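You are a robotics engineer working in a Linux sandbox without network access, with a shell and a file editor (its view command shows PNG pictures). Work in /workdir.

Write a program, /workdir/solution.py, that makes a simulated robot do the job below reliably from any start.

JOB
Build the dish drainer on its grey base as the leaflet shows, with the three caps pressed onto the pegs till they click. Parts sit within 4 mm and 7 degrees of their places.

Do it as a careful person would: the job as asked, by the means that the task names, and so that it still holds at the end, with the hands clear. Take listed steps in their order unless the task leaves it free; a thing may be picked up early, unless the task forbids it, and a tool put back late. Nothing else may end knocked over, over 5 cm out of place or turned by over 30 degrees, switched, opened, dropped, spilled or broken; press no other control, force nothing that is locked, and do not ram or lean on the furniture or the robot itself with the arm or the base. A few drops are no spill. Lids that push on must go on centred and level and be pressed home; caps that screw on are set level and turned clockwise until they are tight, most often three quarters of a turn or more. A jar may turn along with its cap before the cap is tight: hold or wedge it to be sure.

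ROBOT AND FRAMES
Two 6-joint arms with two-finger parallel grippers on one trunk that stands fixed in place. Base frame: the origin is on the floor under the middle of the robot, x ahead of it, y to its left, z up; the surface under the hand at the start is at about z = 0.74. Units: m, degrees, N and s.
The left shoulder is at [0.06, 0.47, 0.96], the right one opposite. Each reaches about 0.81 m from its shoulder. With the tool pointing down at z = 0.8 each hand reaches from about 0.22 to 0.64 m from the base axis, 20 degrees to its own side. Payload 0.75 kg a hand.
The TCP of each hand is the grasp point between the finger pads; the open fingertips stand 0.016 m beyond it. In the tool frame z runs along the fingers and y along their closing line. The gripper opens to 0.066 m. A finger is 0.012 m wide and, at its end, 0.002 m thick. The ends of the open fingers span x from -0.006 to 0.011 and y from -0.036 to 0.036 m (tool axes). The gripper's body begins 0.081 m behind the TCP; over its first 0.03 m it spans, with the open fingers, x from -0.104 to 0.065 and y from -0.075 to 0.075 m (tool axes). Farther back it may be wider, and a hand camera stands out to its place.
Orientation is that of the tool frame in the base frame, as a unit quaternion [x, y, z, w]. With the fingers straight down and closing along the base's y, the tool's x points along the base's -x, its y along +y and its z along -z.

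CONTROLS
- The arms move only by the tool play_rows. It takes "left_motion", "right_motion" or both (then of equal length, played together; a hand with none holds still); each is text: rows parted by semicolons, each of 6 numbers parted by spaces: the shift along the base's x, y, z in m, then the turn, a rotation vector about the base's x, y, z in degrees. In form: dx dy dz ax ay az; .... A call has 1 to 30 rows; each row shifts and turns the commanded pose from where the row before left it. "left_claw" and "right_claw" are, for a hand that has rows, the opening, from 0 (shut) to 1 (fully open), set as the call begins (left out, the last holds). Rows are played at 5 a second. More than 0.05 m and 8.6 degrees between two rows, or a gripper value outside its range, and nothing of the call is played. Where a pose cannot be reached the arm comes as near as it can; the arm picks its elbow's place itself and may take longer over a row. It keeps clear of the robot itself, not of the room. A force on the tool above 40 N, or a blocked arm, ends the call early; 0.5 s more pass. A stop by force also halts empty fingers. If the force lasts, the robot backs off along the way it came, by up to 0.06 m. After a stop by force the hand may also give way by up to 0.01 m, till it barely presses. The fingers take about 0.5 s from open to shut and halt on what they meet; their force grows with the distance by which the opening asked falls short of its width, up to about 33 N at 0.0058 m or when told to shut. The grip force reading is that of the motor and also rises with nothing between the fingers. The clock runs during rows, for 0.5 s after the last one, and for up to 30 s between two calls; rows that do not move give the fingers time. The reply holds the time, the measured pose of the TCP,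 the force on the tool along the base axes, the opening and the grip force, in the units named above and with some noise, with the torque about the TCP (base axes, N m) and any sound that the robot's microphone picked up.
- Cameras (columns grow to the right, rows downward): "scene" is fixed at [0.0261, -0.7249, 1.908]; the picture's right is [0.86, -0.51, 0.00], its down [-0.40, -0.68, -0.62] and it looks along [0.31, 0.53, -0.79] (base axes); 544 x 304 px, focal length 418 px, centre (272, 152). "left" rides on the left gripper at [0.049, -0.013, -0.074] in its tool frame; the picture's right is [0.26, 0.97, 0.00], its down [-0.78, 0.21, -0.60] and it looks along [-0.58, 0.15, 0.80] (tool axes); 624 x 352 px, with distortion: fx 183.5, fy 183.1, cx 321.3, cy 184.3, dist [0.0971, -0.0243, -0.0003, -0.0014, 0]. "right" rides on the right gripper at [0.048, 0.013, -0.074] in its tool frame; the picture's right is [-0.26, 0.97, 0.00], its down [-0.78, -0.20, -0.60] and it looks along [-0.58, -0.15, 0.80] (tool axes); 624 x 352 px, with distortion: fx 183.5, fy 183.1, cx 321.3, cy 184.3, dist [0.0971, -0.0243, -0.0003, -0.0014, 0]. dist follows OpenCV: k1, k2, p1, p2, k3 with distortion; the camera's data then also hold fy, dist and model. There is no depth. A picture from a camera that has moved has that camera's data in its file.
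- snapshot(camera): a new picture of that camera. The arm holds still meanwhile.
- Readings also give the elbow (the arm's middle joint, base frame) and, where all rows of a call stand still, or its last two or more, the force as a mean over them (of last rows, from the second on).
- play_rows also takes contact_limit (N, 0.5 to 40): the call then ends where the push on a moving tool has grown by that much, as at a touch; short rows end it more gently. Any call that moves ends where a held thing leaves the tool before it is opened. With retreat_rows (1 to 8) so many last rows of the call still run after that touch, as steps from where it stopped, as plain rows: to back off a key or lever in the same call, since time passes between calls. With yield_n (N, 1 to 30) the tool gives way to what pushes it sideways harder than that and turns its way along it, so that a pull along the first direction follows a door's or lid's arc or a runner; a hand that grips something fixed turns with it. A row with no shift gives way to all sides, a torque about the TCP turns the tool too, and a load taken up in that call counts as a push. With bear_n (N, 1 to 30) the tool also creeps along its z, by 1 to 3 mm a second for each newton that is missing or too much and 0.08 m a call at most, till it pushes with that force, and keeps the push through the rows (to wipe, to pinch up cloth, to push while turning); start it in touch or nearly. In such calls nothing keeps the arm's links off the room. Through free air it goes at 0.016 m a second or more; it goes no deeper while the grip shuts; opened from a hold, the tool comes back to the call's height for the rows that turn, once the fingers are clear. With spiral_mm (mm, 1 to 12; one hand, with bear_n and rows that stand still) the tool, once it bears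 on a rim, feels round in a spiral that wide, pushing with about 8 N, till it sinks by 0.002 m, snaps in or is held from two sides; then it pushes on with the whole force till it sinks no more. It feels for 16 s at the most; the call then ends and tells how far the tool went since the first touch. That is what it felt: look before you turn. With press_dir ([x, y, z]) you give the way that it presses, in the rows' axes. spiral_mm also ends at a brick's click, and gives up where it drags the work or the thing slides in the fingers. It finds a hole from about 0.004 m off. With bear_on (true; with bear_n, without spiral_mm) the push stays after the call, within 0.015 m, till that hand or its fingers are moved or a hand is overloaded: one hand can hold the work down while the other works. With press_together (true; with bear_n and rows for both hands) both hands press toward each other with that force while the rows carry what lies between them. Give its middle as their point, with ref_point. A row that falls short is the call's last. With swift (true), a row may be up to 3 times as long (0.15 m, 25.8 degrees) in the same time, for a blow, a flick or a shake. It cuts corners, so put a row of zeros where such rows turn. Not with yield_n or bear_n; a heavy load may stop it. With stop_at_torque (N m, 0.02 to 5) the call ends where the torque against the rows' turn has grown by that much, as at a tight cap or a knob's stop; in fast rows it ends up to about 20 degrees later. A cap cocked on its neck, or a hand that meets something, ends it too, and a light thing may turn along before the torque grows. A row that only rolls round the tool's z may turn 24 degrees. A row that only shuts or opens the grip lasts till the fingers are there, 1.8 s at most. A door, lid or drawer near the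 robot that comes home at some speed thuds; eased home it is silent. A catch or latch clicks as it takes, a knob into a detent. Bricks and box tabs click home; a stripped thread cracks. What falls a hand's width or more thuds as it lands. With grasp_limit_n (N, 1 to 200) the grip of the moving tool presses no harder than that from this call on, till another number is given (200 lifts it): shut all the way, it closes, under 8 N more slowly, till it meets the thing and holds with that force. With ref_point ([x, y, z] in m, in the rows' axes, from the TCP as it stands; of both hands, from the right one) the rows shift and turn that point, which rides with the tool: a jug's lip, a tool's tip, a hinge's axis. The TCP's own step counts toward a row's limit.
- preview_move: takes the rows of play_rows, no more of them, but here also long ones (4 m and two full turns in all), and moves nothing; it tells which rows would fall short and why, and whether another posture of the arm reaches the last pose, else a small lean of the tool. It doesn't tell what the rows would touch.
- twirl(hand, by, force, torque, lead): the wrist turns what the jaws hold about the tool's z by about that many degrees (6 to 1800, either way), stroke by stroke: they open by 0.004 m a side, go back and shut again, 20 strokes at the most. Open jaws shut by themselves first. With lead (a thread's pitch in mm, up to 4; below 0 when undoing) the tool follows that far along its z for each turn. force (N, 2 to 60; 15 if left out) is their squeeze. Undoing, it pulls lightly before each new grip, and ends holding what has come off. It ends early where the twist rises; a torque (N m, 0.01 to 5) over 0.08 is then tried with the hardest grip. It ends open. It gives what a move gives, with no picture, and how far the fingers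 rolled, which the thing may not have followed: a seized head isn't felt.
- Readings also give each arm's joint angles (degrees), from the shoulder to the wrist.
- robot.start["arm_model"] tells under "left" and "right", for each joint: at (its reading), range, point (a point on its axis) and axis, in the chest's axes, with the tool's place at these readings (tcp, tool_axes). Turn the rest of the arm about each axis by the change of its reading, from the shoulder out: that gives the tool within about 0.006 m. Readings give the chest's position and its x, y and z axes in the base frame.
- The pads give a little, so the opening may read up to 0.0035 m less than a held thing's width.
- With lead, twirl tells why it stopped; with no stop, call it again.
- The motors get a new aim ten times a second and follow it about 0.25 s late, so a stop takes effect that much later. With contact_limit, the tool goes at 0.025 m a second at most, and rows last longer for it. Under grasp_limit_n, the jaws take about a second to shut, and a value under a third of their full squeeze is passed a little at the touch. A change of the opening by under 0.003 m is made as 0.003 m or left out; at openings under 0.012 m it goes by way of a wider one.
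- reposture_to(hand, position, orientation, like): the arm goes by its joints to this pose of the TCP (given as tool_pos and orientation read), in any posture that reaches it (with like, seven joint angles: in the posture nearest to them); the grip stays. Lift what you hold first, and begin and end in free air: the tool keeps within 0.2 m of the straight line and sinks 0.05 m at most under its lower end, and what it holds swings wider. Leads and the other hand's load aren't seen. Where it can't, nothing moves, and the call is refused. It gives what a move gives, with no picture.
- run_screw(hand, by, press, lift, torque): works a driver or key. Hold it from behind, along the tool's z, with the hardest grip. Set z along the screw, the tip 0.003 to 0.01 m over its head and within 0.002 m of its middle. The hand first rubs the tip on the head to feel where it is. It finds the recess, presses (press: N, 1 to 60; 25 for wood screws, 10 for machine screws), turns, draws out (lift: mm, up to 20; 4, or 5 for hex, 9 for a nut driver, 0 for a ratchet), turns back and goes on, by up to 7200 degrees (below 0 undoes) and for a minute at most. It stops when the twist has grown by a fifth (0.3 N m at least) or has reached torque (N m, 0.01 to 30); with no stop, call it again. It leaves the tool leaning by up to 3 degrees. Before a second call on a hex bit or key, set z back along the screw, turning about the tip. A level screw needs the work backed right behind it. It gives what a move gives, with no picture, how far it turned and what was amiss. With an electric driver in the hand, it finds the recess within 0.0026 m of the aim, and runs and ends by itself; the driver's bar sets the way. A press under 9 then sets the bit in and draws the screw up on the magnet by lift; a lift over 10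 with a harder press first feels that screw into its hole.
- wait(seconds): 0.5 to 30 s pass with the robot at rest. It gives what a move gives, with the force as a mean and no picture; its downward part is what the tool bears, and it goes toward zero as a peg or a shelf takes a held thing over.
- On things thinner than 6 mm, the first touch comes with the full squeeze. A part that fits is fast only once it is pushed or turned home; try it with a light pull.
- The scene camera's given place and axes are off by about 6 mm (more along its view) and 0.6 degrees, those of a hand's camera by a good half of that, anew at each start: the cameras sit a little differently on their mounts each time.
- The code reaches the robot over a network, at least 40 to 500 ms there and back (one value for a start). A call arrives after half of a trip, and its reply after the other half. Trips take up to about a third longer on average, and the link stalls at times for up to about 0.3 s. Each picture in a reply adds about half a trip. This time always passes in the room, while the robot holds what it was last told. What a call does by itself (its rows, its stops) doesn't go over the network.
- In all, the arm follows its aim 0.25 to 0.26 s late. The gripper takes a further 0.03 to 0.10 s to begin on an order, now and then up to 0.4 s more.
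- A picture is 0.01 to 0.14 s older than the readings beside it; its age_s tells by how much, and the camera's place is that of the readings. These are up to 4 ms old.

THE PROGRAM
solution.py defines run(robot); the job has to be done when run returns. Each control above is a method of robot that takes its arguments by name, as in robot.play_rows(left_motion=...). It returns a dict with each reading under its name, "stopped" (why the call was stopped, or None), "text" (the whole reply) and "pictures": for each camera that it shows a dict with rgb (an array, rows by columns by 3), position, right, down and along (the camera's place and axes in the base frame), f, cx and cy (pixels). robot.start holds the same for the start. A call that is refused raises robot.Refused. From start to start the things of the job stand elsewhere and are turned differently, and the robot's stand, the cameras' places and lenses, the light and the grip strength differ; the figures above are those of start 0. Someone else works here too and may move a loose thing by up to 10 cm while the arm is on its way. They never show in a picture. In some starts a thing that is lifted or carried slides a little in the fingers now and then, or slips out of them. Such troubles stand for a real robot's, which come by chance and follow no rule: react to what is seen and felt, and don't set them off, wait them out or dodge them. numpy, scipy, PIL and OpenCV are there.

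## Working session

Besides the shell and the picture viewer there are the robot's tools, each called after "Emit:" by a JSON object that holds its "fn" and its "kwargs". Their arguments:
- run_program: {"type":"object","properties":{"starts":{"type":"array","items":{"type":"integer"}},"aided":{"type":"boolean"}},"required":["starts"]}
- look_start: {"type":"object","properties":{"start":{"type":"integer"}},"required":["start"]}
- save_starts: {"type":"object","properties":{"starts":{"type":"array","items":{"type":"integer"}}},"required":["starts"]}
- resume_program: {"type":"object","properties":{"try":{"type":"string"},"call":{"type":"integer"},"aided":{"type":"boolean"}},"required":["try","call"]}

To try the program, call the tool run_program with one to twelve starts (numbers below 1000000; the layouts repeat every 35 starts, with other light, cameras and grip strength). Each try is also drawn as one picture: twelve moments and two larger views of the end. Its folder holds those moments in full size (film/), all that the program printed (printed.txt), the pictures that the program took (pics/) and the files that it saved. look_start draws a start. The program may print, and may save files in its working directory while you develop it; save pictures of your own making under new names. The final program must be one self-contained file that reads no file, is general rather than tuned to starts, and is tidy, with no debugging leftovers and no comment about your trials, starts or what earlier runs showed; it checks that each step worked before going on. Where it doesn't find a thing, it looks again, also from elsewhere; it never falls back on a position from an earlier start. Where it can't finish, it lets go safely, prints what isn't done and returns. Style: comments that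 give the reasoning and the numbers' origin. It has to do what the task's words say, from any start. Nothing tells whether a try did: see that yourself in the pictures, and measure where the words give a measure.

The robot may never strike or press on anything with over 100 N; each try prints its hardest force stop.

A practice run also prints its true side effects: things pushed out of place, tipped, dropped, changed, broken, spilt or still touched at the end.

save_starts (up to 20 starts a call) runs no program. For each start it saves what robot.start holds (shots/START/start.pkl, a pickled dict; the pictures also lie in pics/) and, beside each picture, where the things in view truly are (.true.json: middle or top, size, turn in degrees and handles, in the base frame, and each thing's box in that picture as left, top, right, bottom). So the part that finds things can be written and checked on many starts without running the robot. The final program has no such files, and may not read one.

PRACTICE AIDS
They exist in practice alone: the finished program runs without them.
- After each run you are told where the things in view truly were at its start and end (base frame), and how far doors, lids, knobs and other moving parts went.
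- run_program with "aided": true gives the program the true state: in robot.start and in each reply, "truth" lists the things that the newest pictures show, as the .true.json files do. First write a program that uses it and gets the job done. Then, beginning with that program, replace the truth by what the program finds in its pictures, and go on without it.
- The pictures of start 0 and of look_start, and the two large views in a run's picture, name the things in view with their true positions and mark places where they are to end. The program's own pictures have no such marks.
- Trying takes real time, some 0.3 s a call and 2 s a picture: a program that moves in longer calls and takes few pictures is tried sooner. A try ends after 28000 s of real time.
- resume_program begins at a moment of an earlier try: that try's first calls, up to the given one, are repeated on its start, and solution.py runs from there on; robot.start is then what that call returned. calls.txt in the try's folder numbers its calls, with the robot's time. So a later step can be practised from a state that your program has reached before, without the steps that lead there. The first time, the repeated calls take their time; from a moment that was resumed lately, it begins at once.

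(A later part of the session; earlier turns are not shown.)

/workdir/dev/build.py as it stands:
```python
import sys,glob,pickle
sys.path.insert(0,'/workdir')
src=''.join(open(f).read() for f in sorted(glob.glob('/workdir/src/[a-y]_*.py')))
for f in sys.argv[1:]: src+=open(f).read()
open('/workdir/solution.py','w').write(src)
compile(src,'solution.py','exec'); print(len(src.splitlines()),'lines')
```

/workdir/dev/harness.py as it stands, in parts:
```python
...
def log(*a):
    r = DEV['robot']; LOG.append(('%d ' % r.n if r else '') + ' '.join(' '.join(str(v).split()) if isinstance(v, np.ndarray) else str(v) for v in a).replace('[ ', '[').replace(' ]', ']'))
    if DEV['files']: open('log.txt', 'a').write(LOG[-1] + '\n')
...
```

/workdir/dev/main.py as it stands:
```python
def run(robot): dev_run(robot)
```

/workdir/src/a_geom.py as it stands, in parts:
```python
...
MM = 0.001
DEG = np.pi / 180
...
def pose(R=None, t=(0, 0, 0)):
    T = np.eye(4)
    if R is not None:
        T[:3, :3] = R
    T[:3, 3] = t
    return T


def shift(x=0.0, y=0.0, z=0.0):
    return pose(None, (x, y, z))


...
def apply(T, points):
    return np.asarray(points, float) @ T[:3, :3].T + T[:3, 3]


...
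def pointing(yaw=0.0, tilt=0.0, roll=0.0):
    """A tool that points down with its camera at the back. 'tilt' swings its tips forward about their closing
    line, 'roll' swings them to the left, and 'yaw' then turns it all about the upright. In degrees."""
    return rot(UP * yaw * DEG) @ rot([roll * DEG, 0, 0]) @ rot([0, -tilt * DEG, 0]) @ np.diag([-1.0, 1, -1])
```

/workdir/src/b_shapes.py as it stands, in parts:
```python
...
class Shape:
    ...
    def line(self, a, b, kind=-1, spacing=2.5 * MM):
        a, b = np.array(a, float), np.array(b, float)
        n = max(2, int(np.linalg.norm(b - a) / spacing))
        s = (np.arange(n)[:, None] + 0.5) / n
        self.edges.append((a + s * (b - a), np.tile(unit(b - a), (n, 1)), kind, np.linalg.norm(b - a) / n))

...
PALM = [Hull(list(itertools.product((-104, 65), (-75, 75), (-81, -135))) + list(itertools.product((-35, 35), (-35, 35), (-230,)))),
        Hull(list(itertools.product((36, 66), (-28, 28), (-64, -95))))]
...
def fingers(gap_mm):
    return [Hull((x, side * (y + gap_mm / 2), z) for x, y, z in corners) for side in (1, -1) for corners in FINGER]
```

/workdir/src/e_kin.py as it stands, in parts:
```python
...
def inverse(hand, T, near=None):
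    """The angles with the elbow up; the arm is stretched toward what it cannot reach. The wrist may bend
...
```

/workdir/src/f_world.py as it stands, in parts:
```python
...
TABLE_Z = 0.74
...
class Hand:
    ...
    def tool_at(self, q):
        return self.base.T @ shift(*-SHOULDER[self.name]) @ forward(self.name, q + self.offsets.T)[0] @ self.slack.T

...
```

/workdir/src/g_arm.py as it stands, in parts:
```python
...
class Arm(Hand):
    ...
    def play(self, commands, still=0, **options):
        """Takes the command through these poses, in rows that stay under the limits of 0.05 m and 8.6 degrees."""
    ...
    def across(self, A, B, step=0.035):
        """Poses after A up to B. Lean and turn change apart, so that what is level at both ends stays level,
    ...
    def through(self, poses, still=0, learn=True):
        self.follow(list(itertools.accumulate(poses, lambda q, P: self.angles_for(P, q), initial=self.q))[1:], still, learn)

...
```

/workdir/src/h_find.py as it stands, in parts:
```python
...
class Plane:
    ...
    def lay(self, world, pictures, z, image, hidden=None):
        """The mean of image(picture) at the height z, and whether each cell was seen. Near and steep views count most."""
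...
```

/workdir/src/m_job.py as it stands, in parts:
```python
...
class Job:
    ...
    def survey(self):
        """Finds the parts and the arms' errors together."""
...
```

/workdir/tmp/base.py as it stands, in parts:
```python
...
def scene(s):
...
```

View /workdir/tmp/o1.png

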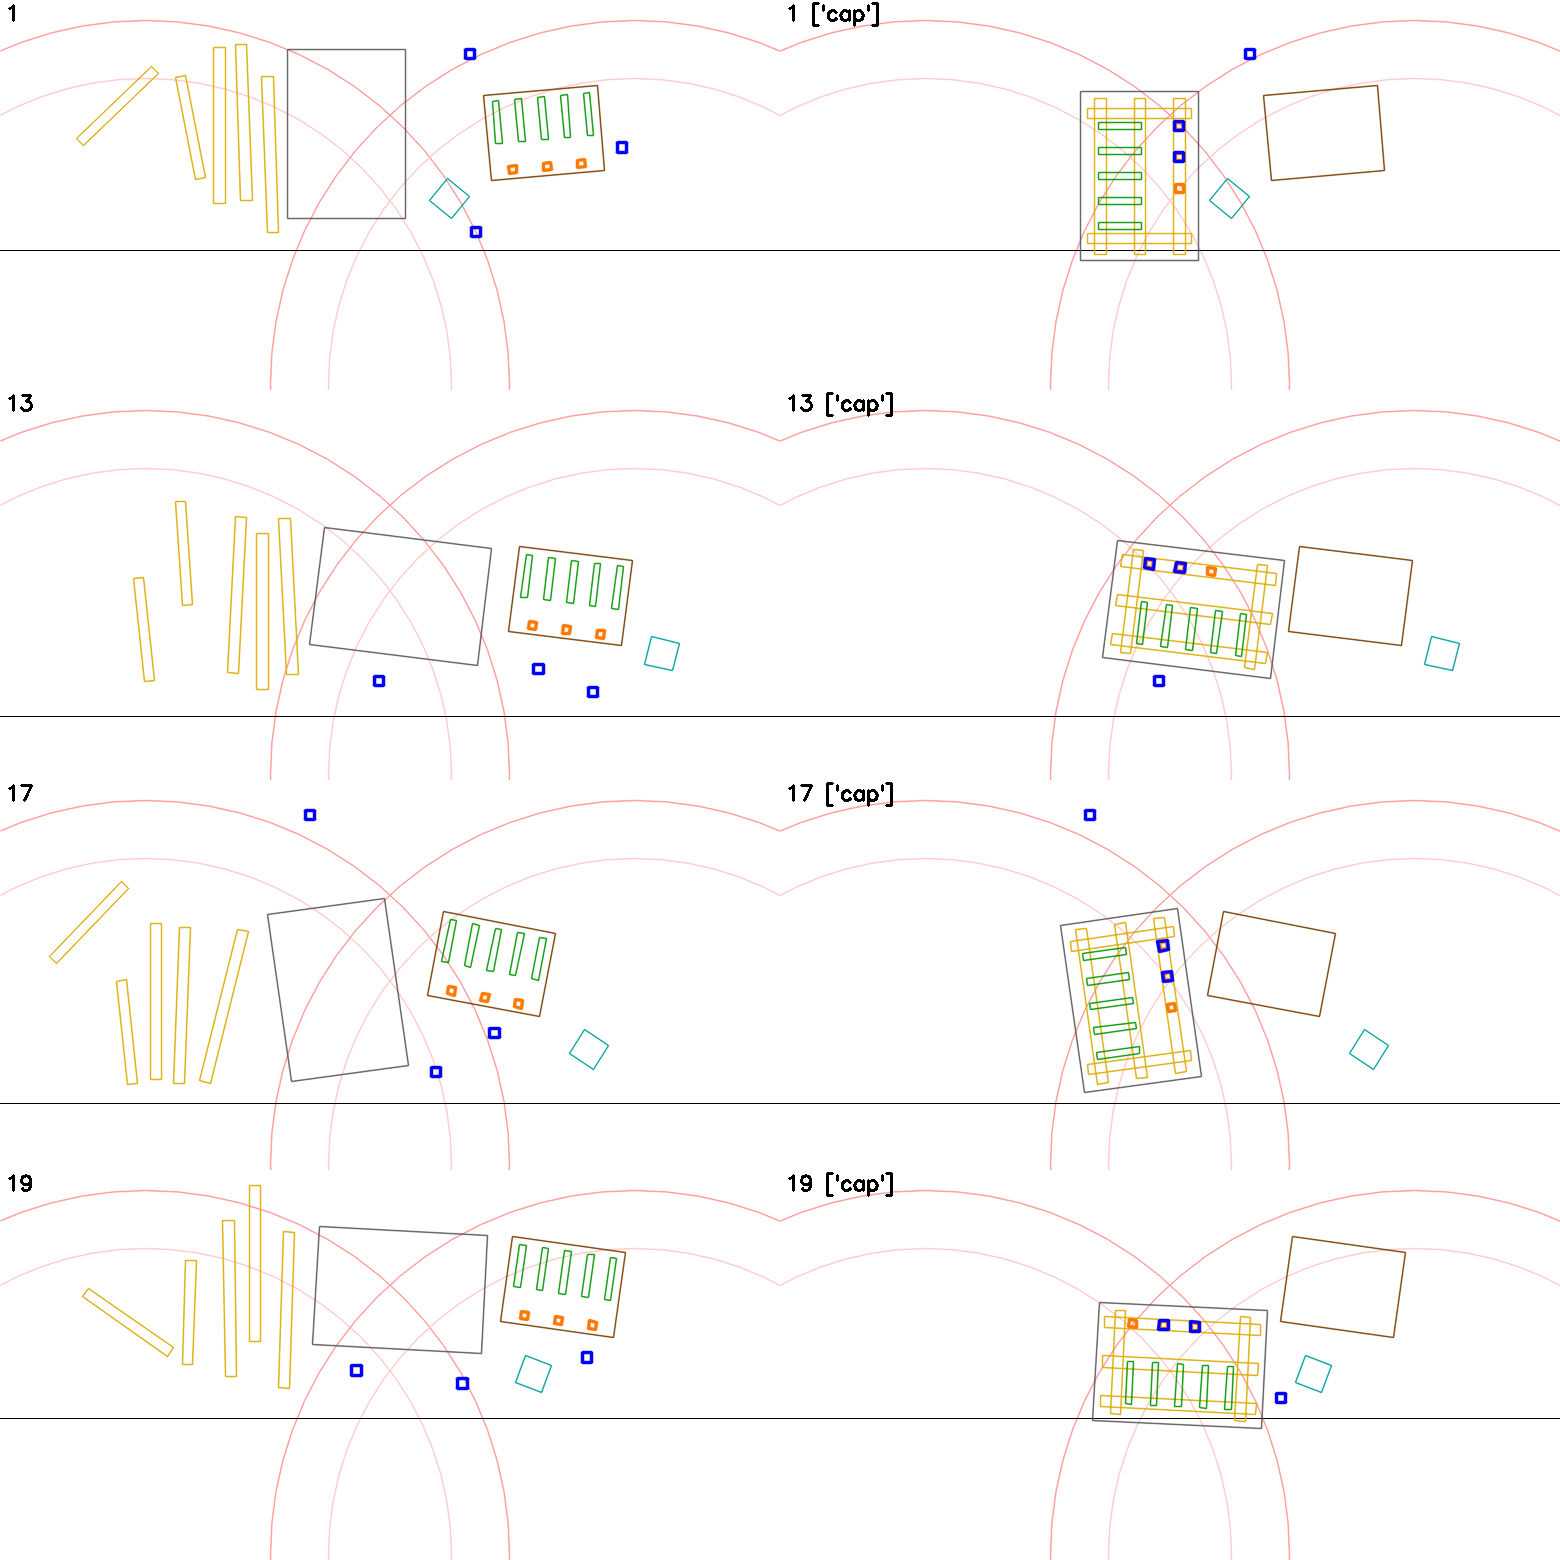

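View /workdir/tmp/o.png

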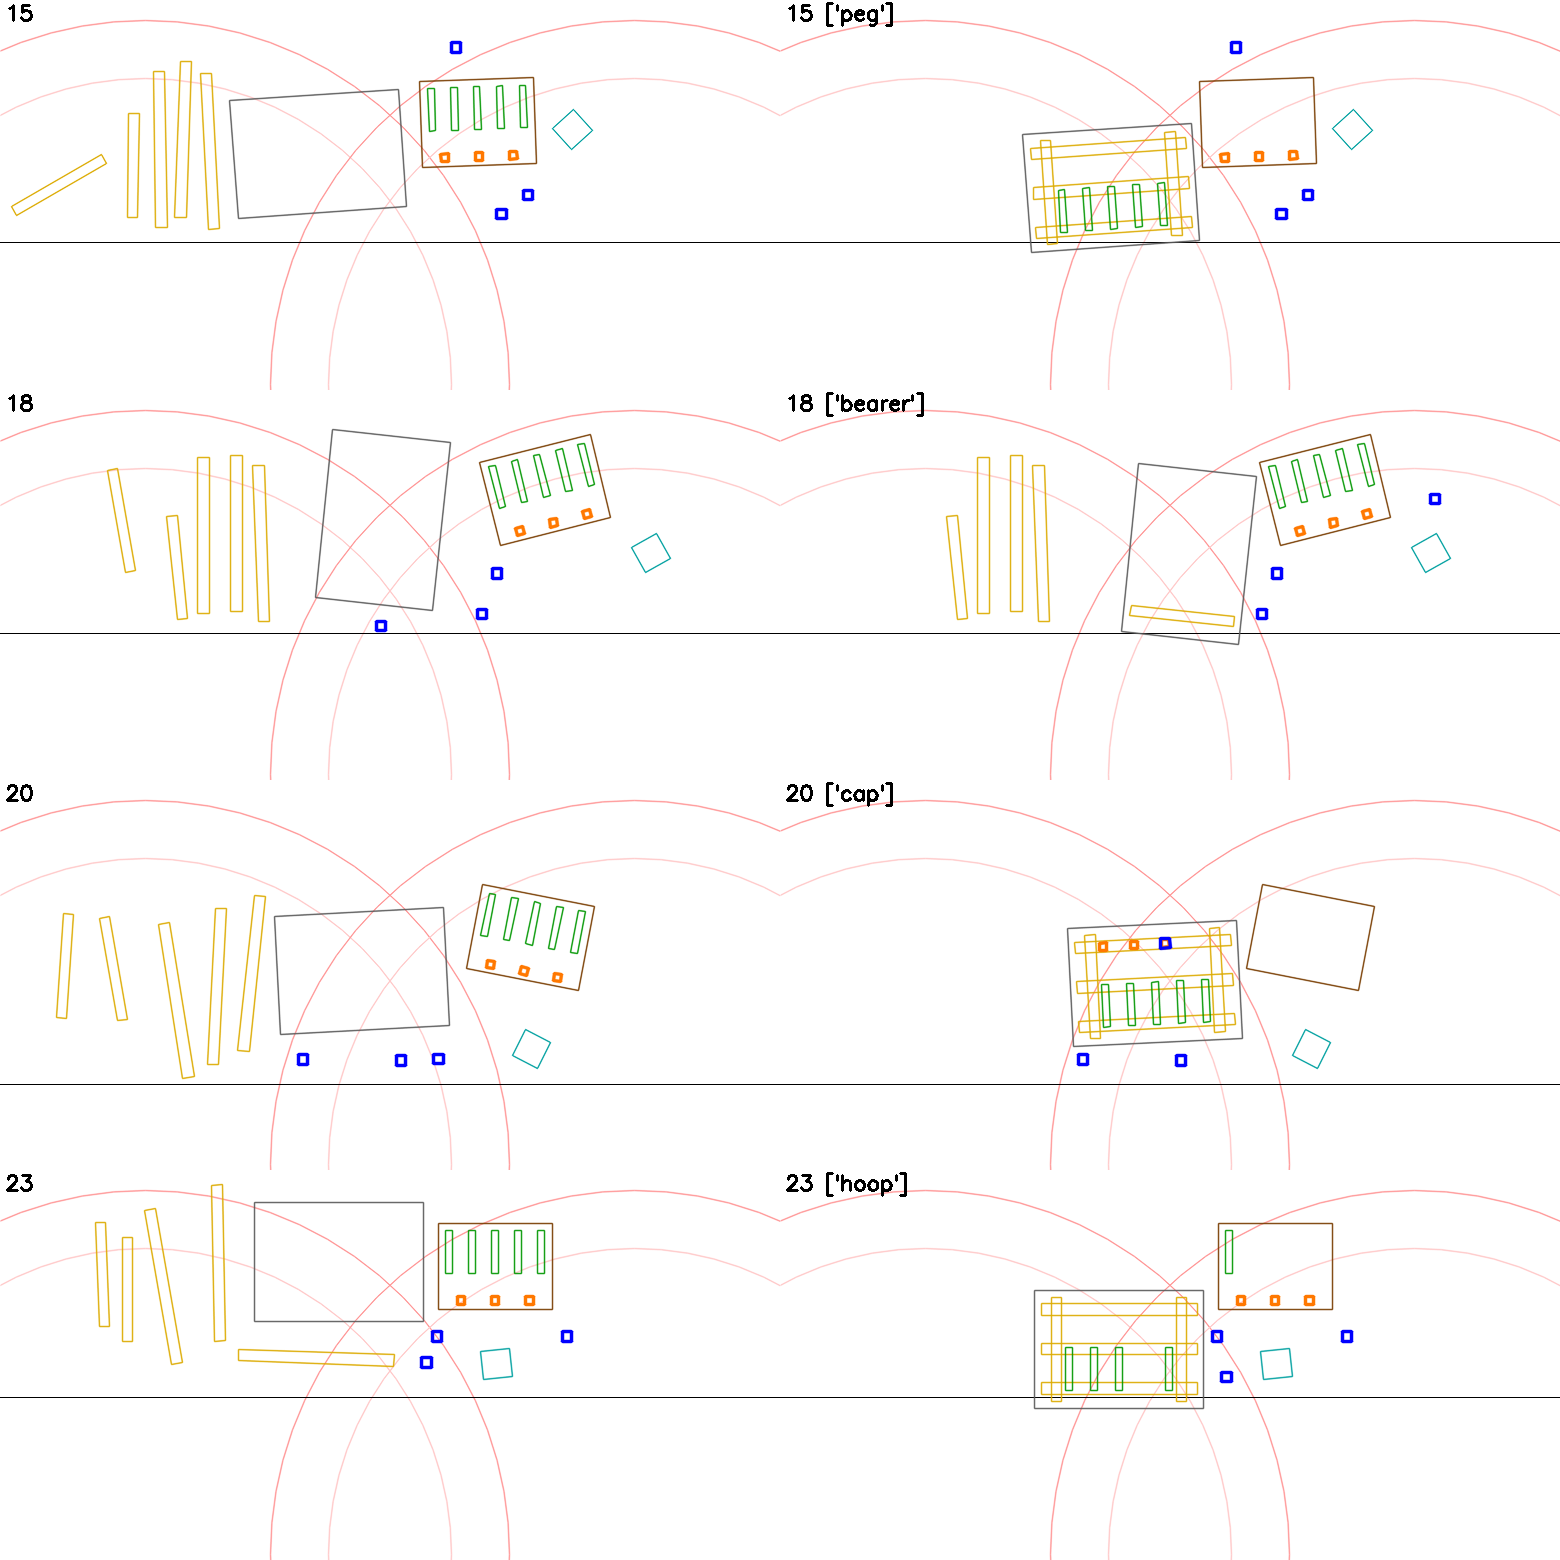

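```bash
cd /workdir; for r in 032_start36 033_start71 033_start50 033_start52; do echo $r; grep "confirm cap" runs/$r/log.txt | head -12 | cut -c1-100; done; python3 - <<'EOF'
import cv2,numpy as np,glob
ims=[cv2.resize(cv2.imread(glob.glob(f'/workdir/runs/{r}/pics/000_scene.png')[0]),None,fx=1.45,fy=1.45,interpolation=cv2.INTER_CUBIC) for r in ('032_start36','033_start71','033_start50','033_start52')]
cv2.imwrite('/workdir/tmp/o.png',np.vstack([np.hstack(ims[:2]),np.hstack(ims[2:])]))
EOF
```

```text
032_start36
37 confirm cap [0.697 -0.144  0.74]: 25 0.94 colour 1.00
37 confirm cap [0.523 -0.437  0.74]: 22 0.84 colour 0.67
37 confirm cap [0.357 -0.16   0.74]: 27 0.92 colour 1.00
37 confirm cap [0.523 -0.438  0.74]: 22 0.84 colour 0.68
033_start71
37 confirm cap [0.695 -0.156  0.74]: 28 0.96 colour 1.00
37 confirm cap [0.517 -0.446  0.74]: 21 0.81 colour 0.70
37 confirm cap [0.355 -0.167  0.74]: 28 0.93 colour 1.00
37 confirm cap [0.517 -0.447  0.74]: 22 0.81 colour 0.70
033_start50
37 confirm cap [0.709 -0.128  0.74]: 21 0.92 colour 0.90
37 confirm cap [0.39  -0.217  0.74]: 34 0.94 colour 0.96
37 confirm cap [0.426 -0.267  0.74]: 35 0.95 colour 0.93
033_start52
37 confirm cap [0.312 -0.213  0.74]: 19 0.93 colour 1.00
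37 confirm cap [0.239 -0.099  0.74]: 12 0.89 colour 0.98
37 confirm cap [0.737 0.137 0.74]: 25 0.33 colour 0.33
37 confirm cap [0.407 -0.407  0.74]: 31 0.56 colour 0.67
37 confirm cap [0.421 -0.388  0.74]: 30 0.37 colour 0.33
69 confirm cap [0.238 -0.09   0.74]: 26 0.82 colour 0.93
69 confirm cap [0.312 -0.202  0.74]: 28 0.70 colour 0.86
69 confirm cap [0.408 -0.386  0.74]: 27 0.47 colour 0.84
69 confirm cap [0.733 0.153 0.74]: 29 0.57 colour 0.74
69 confirm cap [0.408 -0.386  0.74]: 27 0.47 colour 0.84
69 confirm cap [0.733 0.153 0.74]: 29 0.63 colour 0.73
694 confirm cap [0.409 -0.39   0.74]: 11 0.86 colour 1.00
```

View /workdir/tmp/o.png

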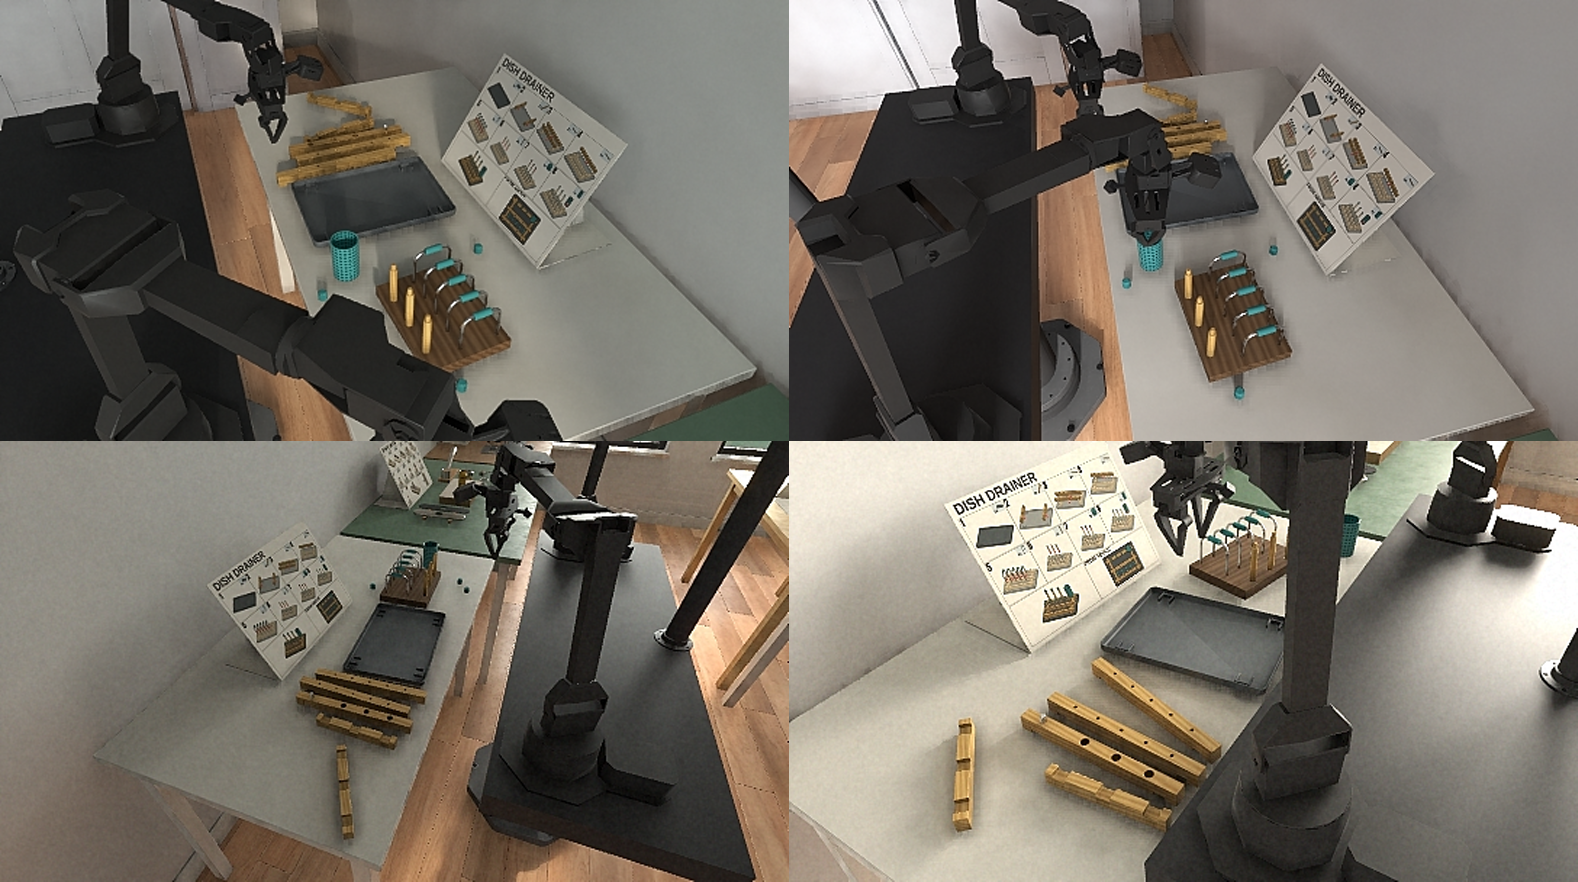

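```bash
cd /workdir; cat > dev/probe.py <<'EOF'
def experiment(self):
    self.survey()
    arm = self.arms['right']
    for tilt, roll, x in ((0, 0, .45), (45, 0, .58), (55, 0, .58), (65, 0, .58), (75, 0, .58), (85, 0, .58), (-35, 0, .36), (-45, 0, .36), (-55, 0, .36), (-65, 0, .36), (0, 50, .45), (0, 62, .45), (0, 75, .45), (0, -50, .45), (0, -62, .45), (0, -75, .45)):
        R = pointing(0, tilt, roll) if roll == 0 else pointing(-90 * np.sign(roll), 0, roll)
        if roll: x = .58
        T = pose(R, (x, -0.60, 0.86))
        log('PROBE', tilt, roll, inverse('right', T) / DEG)
        arm.claw = 0.3
        try:
            arm.through(arm.across(arm.tool_at(arm.q), shift(0, 0, 0.06) @ T)); arm.line(T)
            low = min(apply(T, np.vstack([h.corners for h in fingers(20) + PALM]))[:, 2]) - TABLE_Z
            arm.line(shift(0, 0, 0.012 - low) @ T)
            C = arm.command
            try: arm.play([shift(0, 0, -0.005 * i) @ C for i in range(1, 20)], contact_limit=6)
            except Stopped as e: log('  stop', e)
            A = arm.tool.T
            log('  RESULT', tilt, roll, 'n', (-A[2, :3]).round(3), 'd %.1f' % ((A[2, 3] - TABLE_Z) / MM), 'model %.1f' % ((A[2, 3] - min(apply(A, np.vstack([h.corners for h in fingers(20) + PALM]))[:, 2])) / MM), 'F', arm.force, 'q', (arm.q / DEG).round(0))
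            if tilt in (65, -55) or roll == 62: self.arms['right'].robot.snapshot(camera='scene')
            arm.line(shift(0, 0, 0.92 - A[2, 3]) @ A)
        except Stopped as e: log('  STOPPED', e)
Job.run = experiment
EOF
python3 dev/build.py dev/harness.py dev/probe.py dev/main.py; python3 - <<'EOF'
import pickle
L=pickle.load(open('/workdir/dev/lay.pkl','rb')); F=pickle.load(open('/workdir/dev/full.pkl','rb'))
for s in F: print(s,round(F[s][0],2),round(min([T[1,3] for k,T in L[s]]+[c[1] for c in F[s][1]]),2),end=' | ')
EOF
```

```text
2593 lines
0 0.27 -0.41 | 1 0.32 -0.45 | 2 0.22 -0.53 | 3 0.21 -0.54 | 4 0.22 -0.43 | 5 0.32 -0.61 | 6 0.32 -0.44 | 7 0.32 -0.46 | 8 0.22 -0.36 | 9 0.23 -0.43 | 10 0.32 -0.41 | 11 0.23 -0.48 | 12 0.21 -0.55 | 13 0.17 -0.52 | 14 0.22 -0.46 | 15 0.33 -0.35 | 16 0.22 -0.55 | 17 0.18 -0.38 | 18 0.33 -0.5 | 19 0.32 -0.42 | 20 0.21 -0.36 | 
```

```bash
cd /workdir; sed -i 's/(x, -0.60, 0.86)/(x, -0.55, 0.86)/' dev/probe.py; python3 dev/build.py dev/harness.py dev/probe.py dev/main.py
```

```text
2593 lines
```

Emit:
{"fn": "run_program", "kwargs": {"starts": [43], "aided": true}}

```text
start 43: the program ran to its end; ended at 200 s after 105 calls; force stops 0; side effects: none; picture: runs/034_start43/film.png
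truly, at the start (base frame, m): drainer base middle [0.45, 0.106, 0.75], turned 176.0 degrees; notched bearer middle [0.392, 0.455, 0.753], turned 99.0 degrees; notched bearer middle [0.523, 0.589, 0.753], turned -73.0 degrees; hoop rail middle [0.469, 0.292, 0.754], turned 0.0 degrees; hoop rail middle [0.41, 0.338, 0.754], turned -2.0 degrees; peg rail middle [0.415, 0.389, 0.761], turned 1.0 degrees; plate hoop middle [0.51, -0.147, 0.794], turned -90.0 degrees; plate hoop middle [0.51, -0.191, 0.794], turned -90.0 degrees; plate hoop middle [0.51, -0.235, 0.794], turned -90.0 degrees; plate hoop middle [0.51, -0.279, 0.794], turned -90.0 degrees; plate hoop middle [0.51, -0.323, 0.794], turned -90.0 degrees; glass peg middle [0.417, -0.169, 0.8], turned -90.0 degrees; glass peg middle [0.417, -0.235, 0.8], turned -90.0 degrees; glass peg middle [0.417, -0.301, 0.8], turned -90.0 degrees; cutlery cup middle [0.294, -0.136, 0.785], turned -22.0 degrees; peg cap middle [0.337, -0.361, 0.749], turned -44.0 degrees
truly, at the end (base frame, m): drainer base middle [0.45, 0.106, 0.75], turned 176.0 degrees; notched bearer middle [0.392, 0.455, 0.753], turned 99.0 degrees; notched bearer middle [0.523, 0.589, 0.753], turned -73.0 degrees; hoop rail middle [0.469, 0.292, 0.754], turned 0.0 degrees; hoop rail middle [0.41, 0.338, 0.754], turned -2.0 degrees; peg rail middle [0.415, 0.389, 0.761], turned 1.0 degrees; plate hoop middle [0.51, -0.147, 0.794], turned -90.0 degrees; plate hoop middle [0.51, -0.191, 0.794], turned -90.0 degrees; plate hoop middle [0.51, -0.235, 0.794], turned -90.0 degrees; plate hoop middle [0.51, -0.279, 0.794], turned -90.0 degrees; plate hoop middle [0.51, -0.323, 0.794], turned -90.0 degrees; glass peg middle [0.417, -0.169, 0.8], turned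 -90.0 degrees; glass peg middle [0.417, -0.235, 0.8], turned -90.0 degrees; glass peg middle [0.417, -0.301, 0.8], turned -90.0 degrees; cutlery cup middle [0.294, -0.136, 0.785], turned -22.0 degrees; peg cap middle [0.337, -0.361, 0.749], turned -44.0 degrees
105 JUDGE BAD br346.2 br493.6 hl112.3 hl163.5 pl360.4 hp287.7 hp331.3 hp374.9 hp418.6 hp462.4 pg202.2 pg267.9 pg333.7 cp184.5 cp421.0 calls 105 t 199.5 cpu 31
```

```bash
cd /workdir; grep -E "RESULT|STOPPED|stop |!!" runs/034_start43/log.txt | cut -c1-170; python3 - <<'EOF'
import cv2,numpy as np,glob
ims=[cv2.resize(cv2.imread(f),None,fx=1.45,fy=1.45,interpolation=cv2.INTER_CUBIC) for f in sorted(glob.glob('/workdir/runs/034_start43/pics/*scene.png'))[1:4]]
cv2.imwrite('/workdir/tmp/o.png',np.hstack(ims[:2]))
EOF
```

```text
41   !! stopped in row 5 (right hand): the force on the tool changed by as much as was asked; the commanded pose now lies on the row's line, as far along as the tool got
41   stop stopped in row 5 (right hand): the force on the tool changed by as much as was asked; the commanded pose now lies on the row's line, as far along as the tool go
41   RESULT 0 0 n [0.002 0.002 1.] d 16.4 model 16.4 F [2.5 -0.8 4.5] q [-12. 31. 109. 0. 38. -12.]
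46   !! stopped in row 5 (right hand): the force on the tool changed by as much as was asked; the commanded pose now lies on the row's line, as far along as the tool got
46   stop stopped in row 5 (right hand): the force on the tool changed by as much as was asked; the commanded pose now lies on the row's line, as far along as the tool go
46   RESULT 45 0 n [0.711 0.008 0.703] d 13.7 model 17.5 F [0.3 2.1 -1.1] q [-12. 39. 111. 154. 15. -163.]
48   !! right hand out of reach, approached as far as the arm can: row 2 (row 2: the arm can't take that pose from this posture; short by 0.006 m and 3.0 degrees)
48   STOPPED out of reach
52   !! stopped in row 7 (right hand): the force on the tool changed by as much as was asked; the commanded pose now lies on the row's line, as far along as the tool got
52   stop stopped in row 7 (right hand): the force on the tool changed by as much as was asked; the commanded pose now lies on the row's line, as far along as the tool go
52   RESULT 65 0 n [0.912 -0.003 0.411] d 24.1 model 34.0 F [2.9 -2.3 -3.4] q [-14. 45. 117. 164. 46. -175.]
58   !! right hand out of reach, approached as far as the arm can: row 5 (row 5: joint 6 at its end (1 is at the shoulder); short by 0.007 m and 1.0 degrees)
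58   stop out of reach
58   RESULT 75 0 n [0.967 -0.015 0.256] d 40.8 model 47.8 F [-3.7 2.4 8.5] q [-15. 47. 118. 164. 59. -175.]
62   !! right hand out of reach, approached as far as the arm can: row 2 (row 2: joint 6 at its end (1 is at the shoulder); short by 0.009 m and 1.0 degrees)
62   STOPPED out of reach
66   !! stopped in row 5 (right hand): the force on the tool changed by as much as was asked; the commanded pose now lies on the row's line, as far along as the tool got
66   stop stopped in row 5 (right hand): the force on the tool changed by as much as was asked; the commanded pose now lies on the row's line, as far along as the tool go
66   RESULT -35 0 n [-0.578 0.001 0.816] d 14.8 model 14.3 F [1.5 1.3 2.2] q [-11. 40. 102. -6. 71. -8.]
71   !! stopped in row 5 (right hand): the force on the tool changed by as much as was asked; the commanded pose now lies on the row's line, as far along as the tool got
71   stop stopped in row 5 (right hand): the force on the tool changed by as much as was asked; the commanded pose now lies on the row's line, as far along as the tool go
71   RESULT -45 0 n [-0.709 0.002 0.705] d 13.6 model 16.7 F [3.5 0. 1.1] q [-11. 46. 94. -7. 83. -7.]
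76   !! stopped in row 7 (right hand): the force on the tool changed by as much as was asked; the commanded pose now lies on the row's line, as far along as the tool got
76   stop stopped in row 7 (right hand): the force on the tool changed by as much as was asked; the commanded pose now lies on the row's line, as far along as the tool go
76   RESULT -55 0 n [-0.82 0.002 0.573] d 29.9 model 39.0 F [0.3 1.7 0.8] q [-10. 50. 87. -8. 95. -7.]
82   !! stopped in row 6 (right hand): the force on the tool changed by as much as was asked; the commanded pose now lies on the row's line, as far along as the tool got
82   stop stopped in row 6 (right hand): the force on the tool changed by as much as was asked; the commanded pose now lies on the row's line, as far along as the tool go
82   RESULT -65 0 n [-0.906 0.001 0.424] d 53.3 model 59.9 F [1.6 -0.1 1.3] q [-10. 53. 82. -9. 107. -8.]
87   !! stopped in row 7 (right hand): the force on the tool changed by as much as was asked; the commanded pose now lies on the row's line, as far along as the tool got
87   stop stopped in row 7 (right hand): the force on the tool changed by as much as was asked; the commanded pose now lies on the row's line, as far along as the tool go
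87   RESULT 0 50 n [-0.01 -0.77 0.638] d 10.9 model 19.7 F [-0.5 0. -1.1] q [-13. 41. 112. 156. 23. -76.]
92   !! stopped in row 4 (right hand): the force on the tool changed by as much as was asked; the commanded pose now lies on the row's line, as far along as the tool got
92   stop stopped in row 4 (right hand): the force on the tool changed by as much as was asked; the commanded pose now lies on the row's line, as far along as the tool go
92   RESULT 0 62 n [0.006 -0.888 0.459] d 33.5 model 29.8 F [-0.3 -0.1 0.1] q [-13. 42. 117. 164. 40. -85.]
98   !! stopped in row 5 (right hand): the force on the tool changed by as much as was asked; the commanded pose now lies on the row's line, as far along as the tool got
98   stop stopped in row 5 (right hand): the force on the tool changed by as much as was asked; the commanded pose now lies on the row's line, as far along as the tool go
98   RESULT 0 75 n [0.003 -0.97 0.244] d 55.3 model 53.2 F [-0.3 0.4 1.5] q [-14. 45. 119. 165. 58. -86.]
102   !! right hand out of reach, approached as far as the arm can: row 1 (row 1: joint 6 at its end (1 is at the shoulder); short by 0.012 m and 0.0 degrees)
102   STOPPED out of reach
103   !! right hand out of reach, approached as far as the arm can: row 1 (row 1: joint 6 at its end (1 is at the shoulder); short by 0.005 m and 5.0 degrees)
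103   STOPPED out of reach
104   !! right hand out of reach, approached as far as the arm can: row 1 (row 1: joint 6 at its end (1 is at the shoulder); short by 0.008 m and 5.0 degrees)
104   STOPPED out of reach
```

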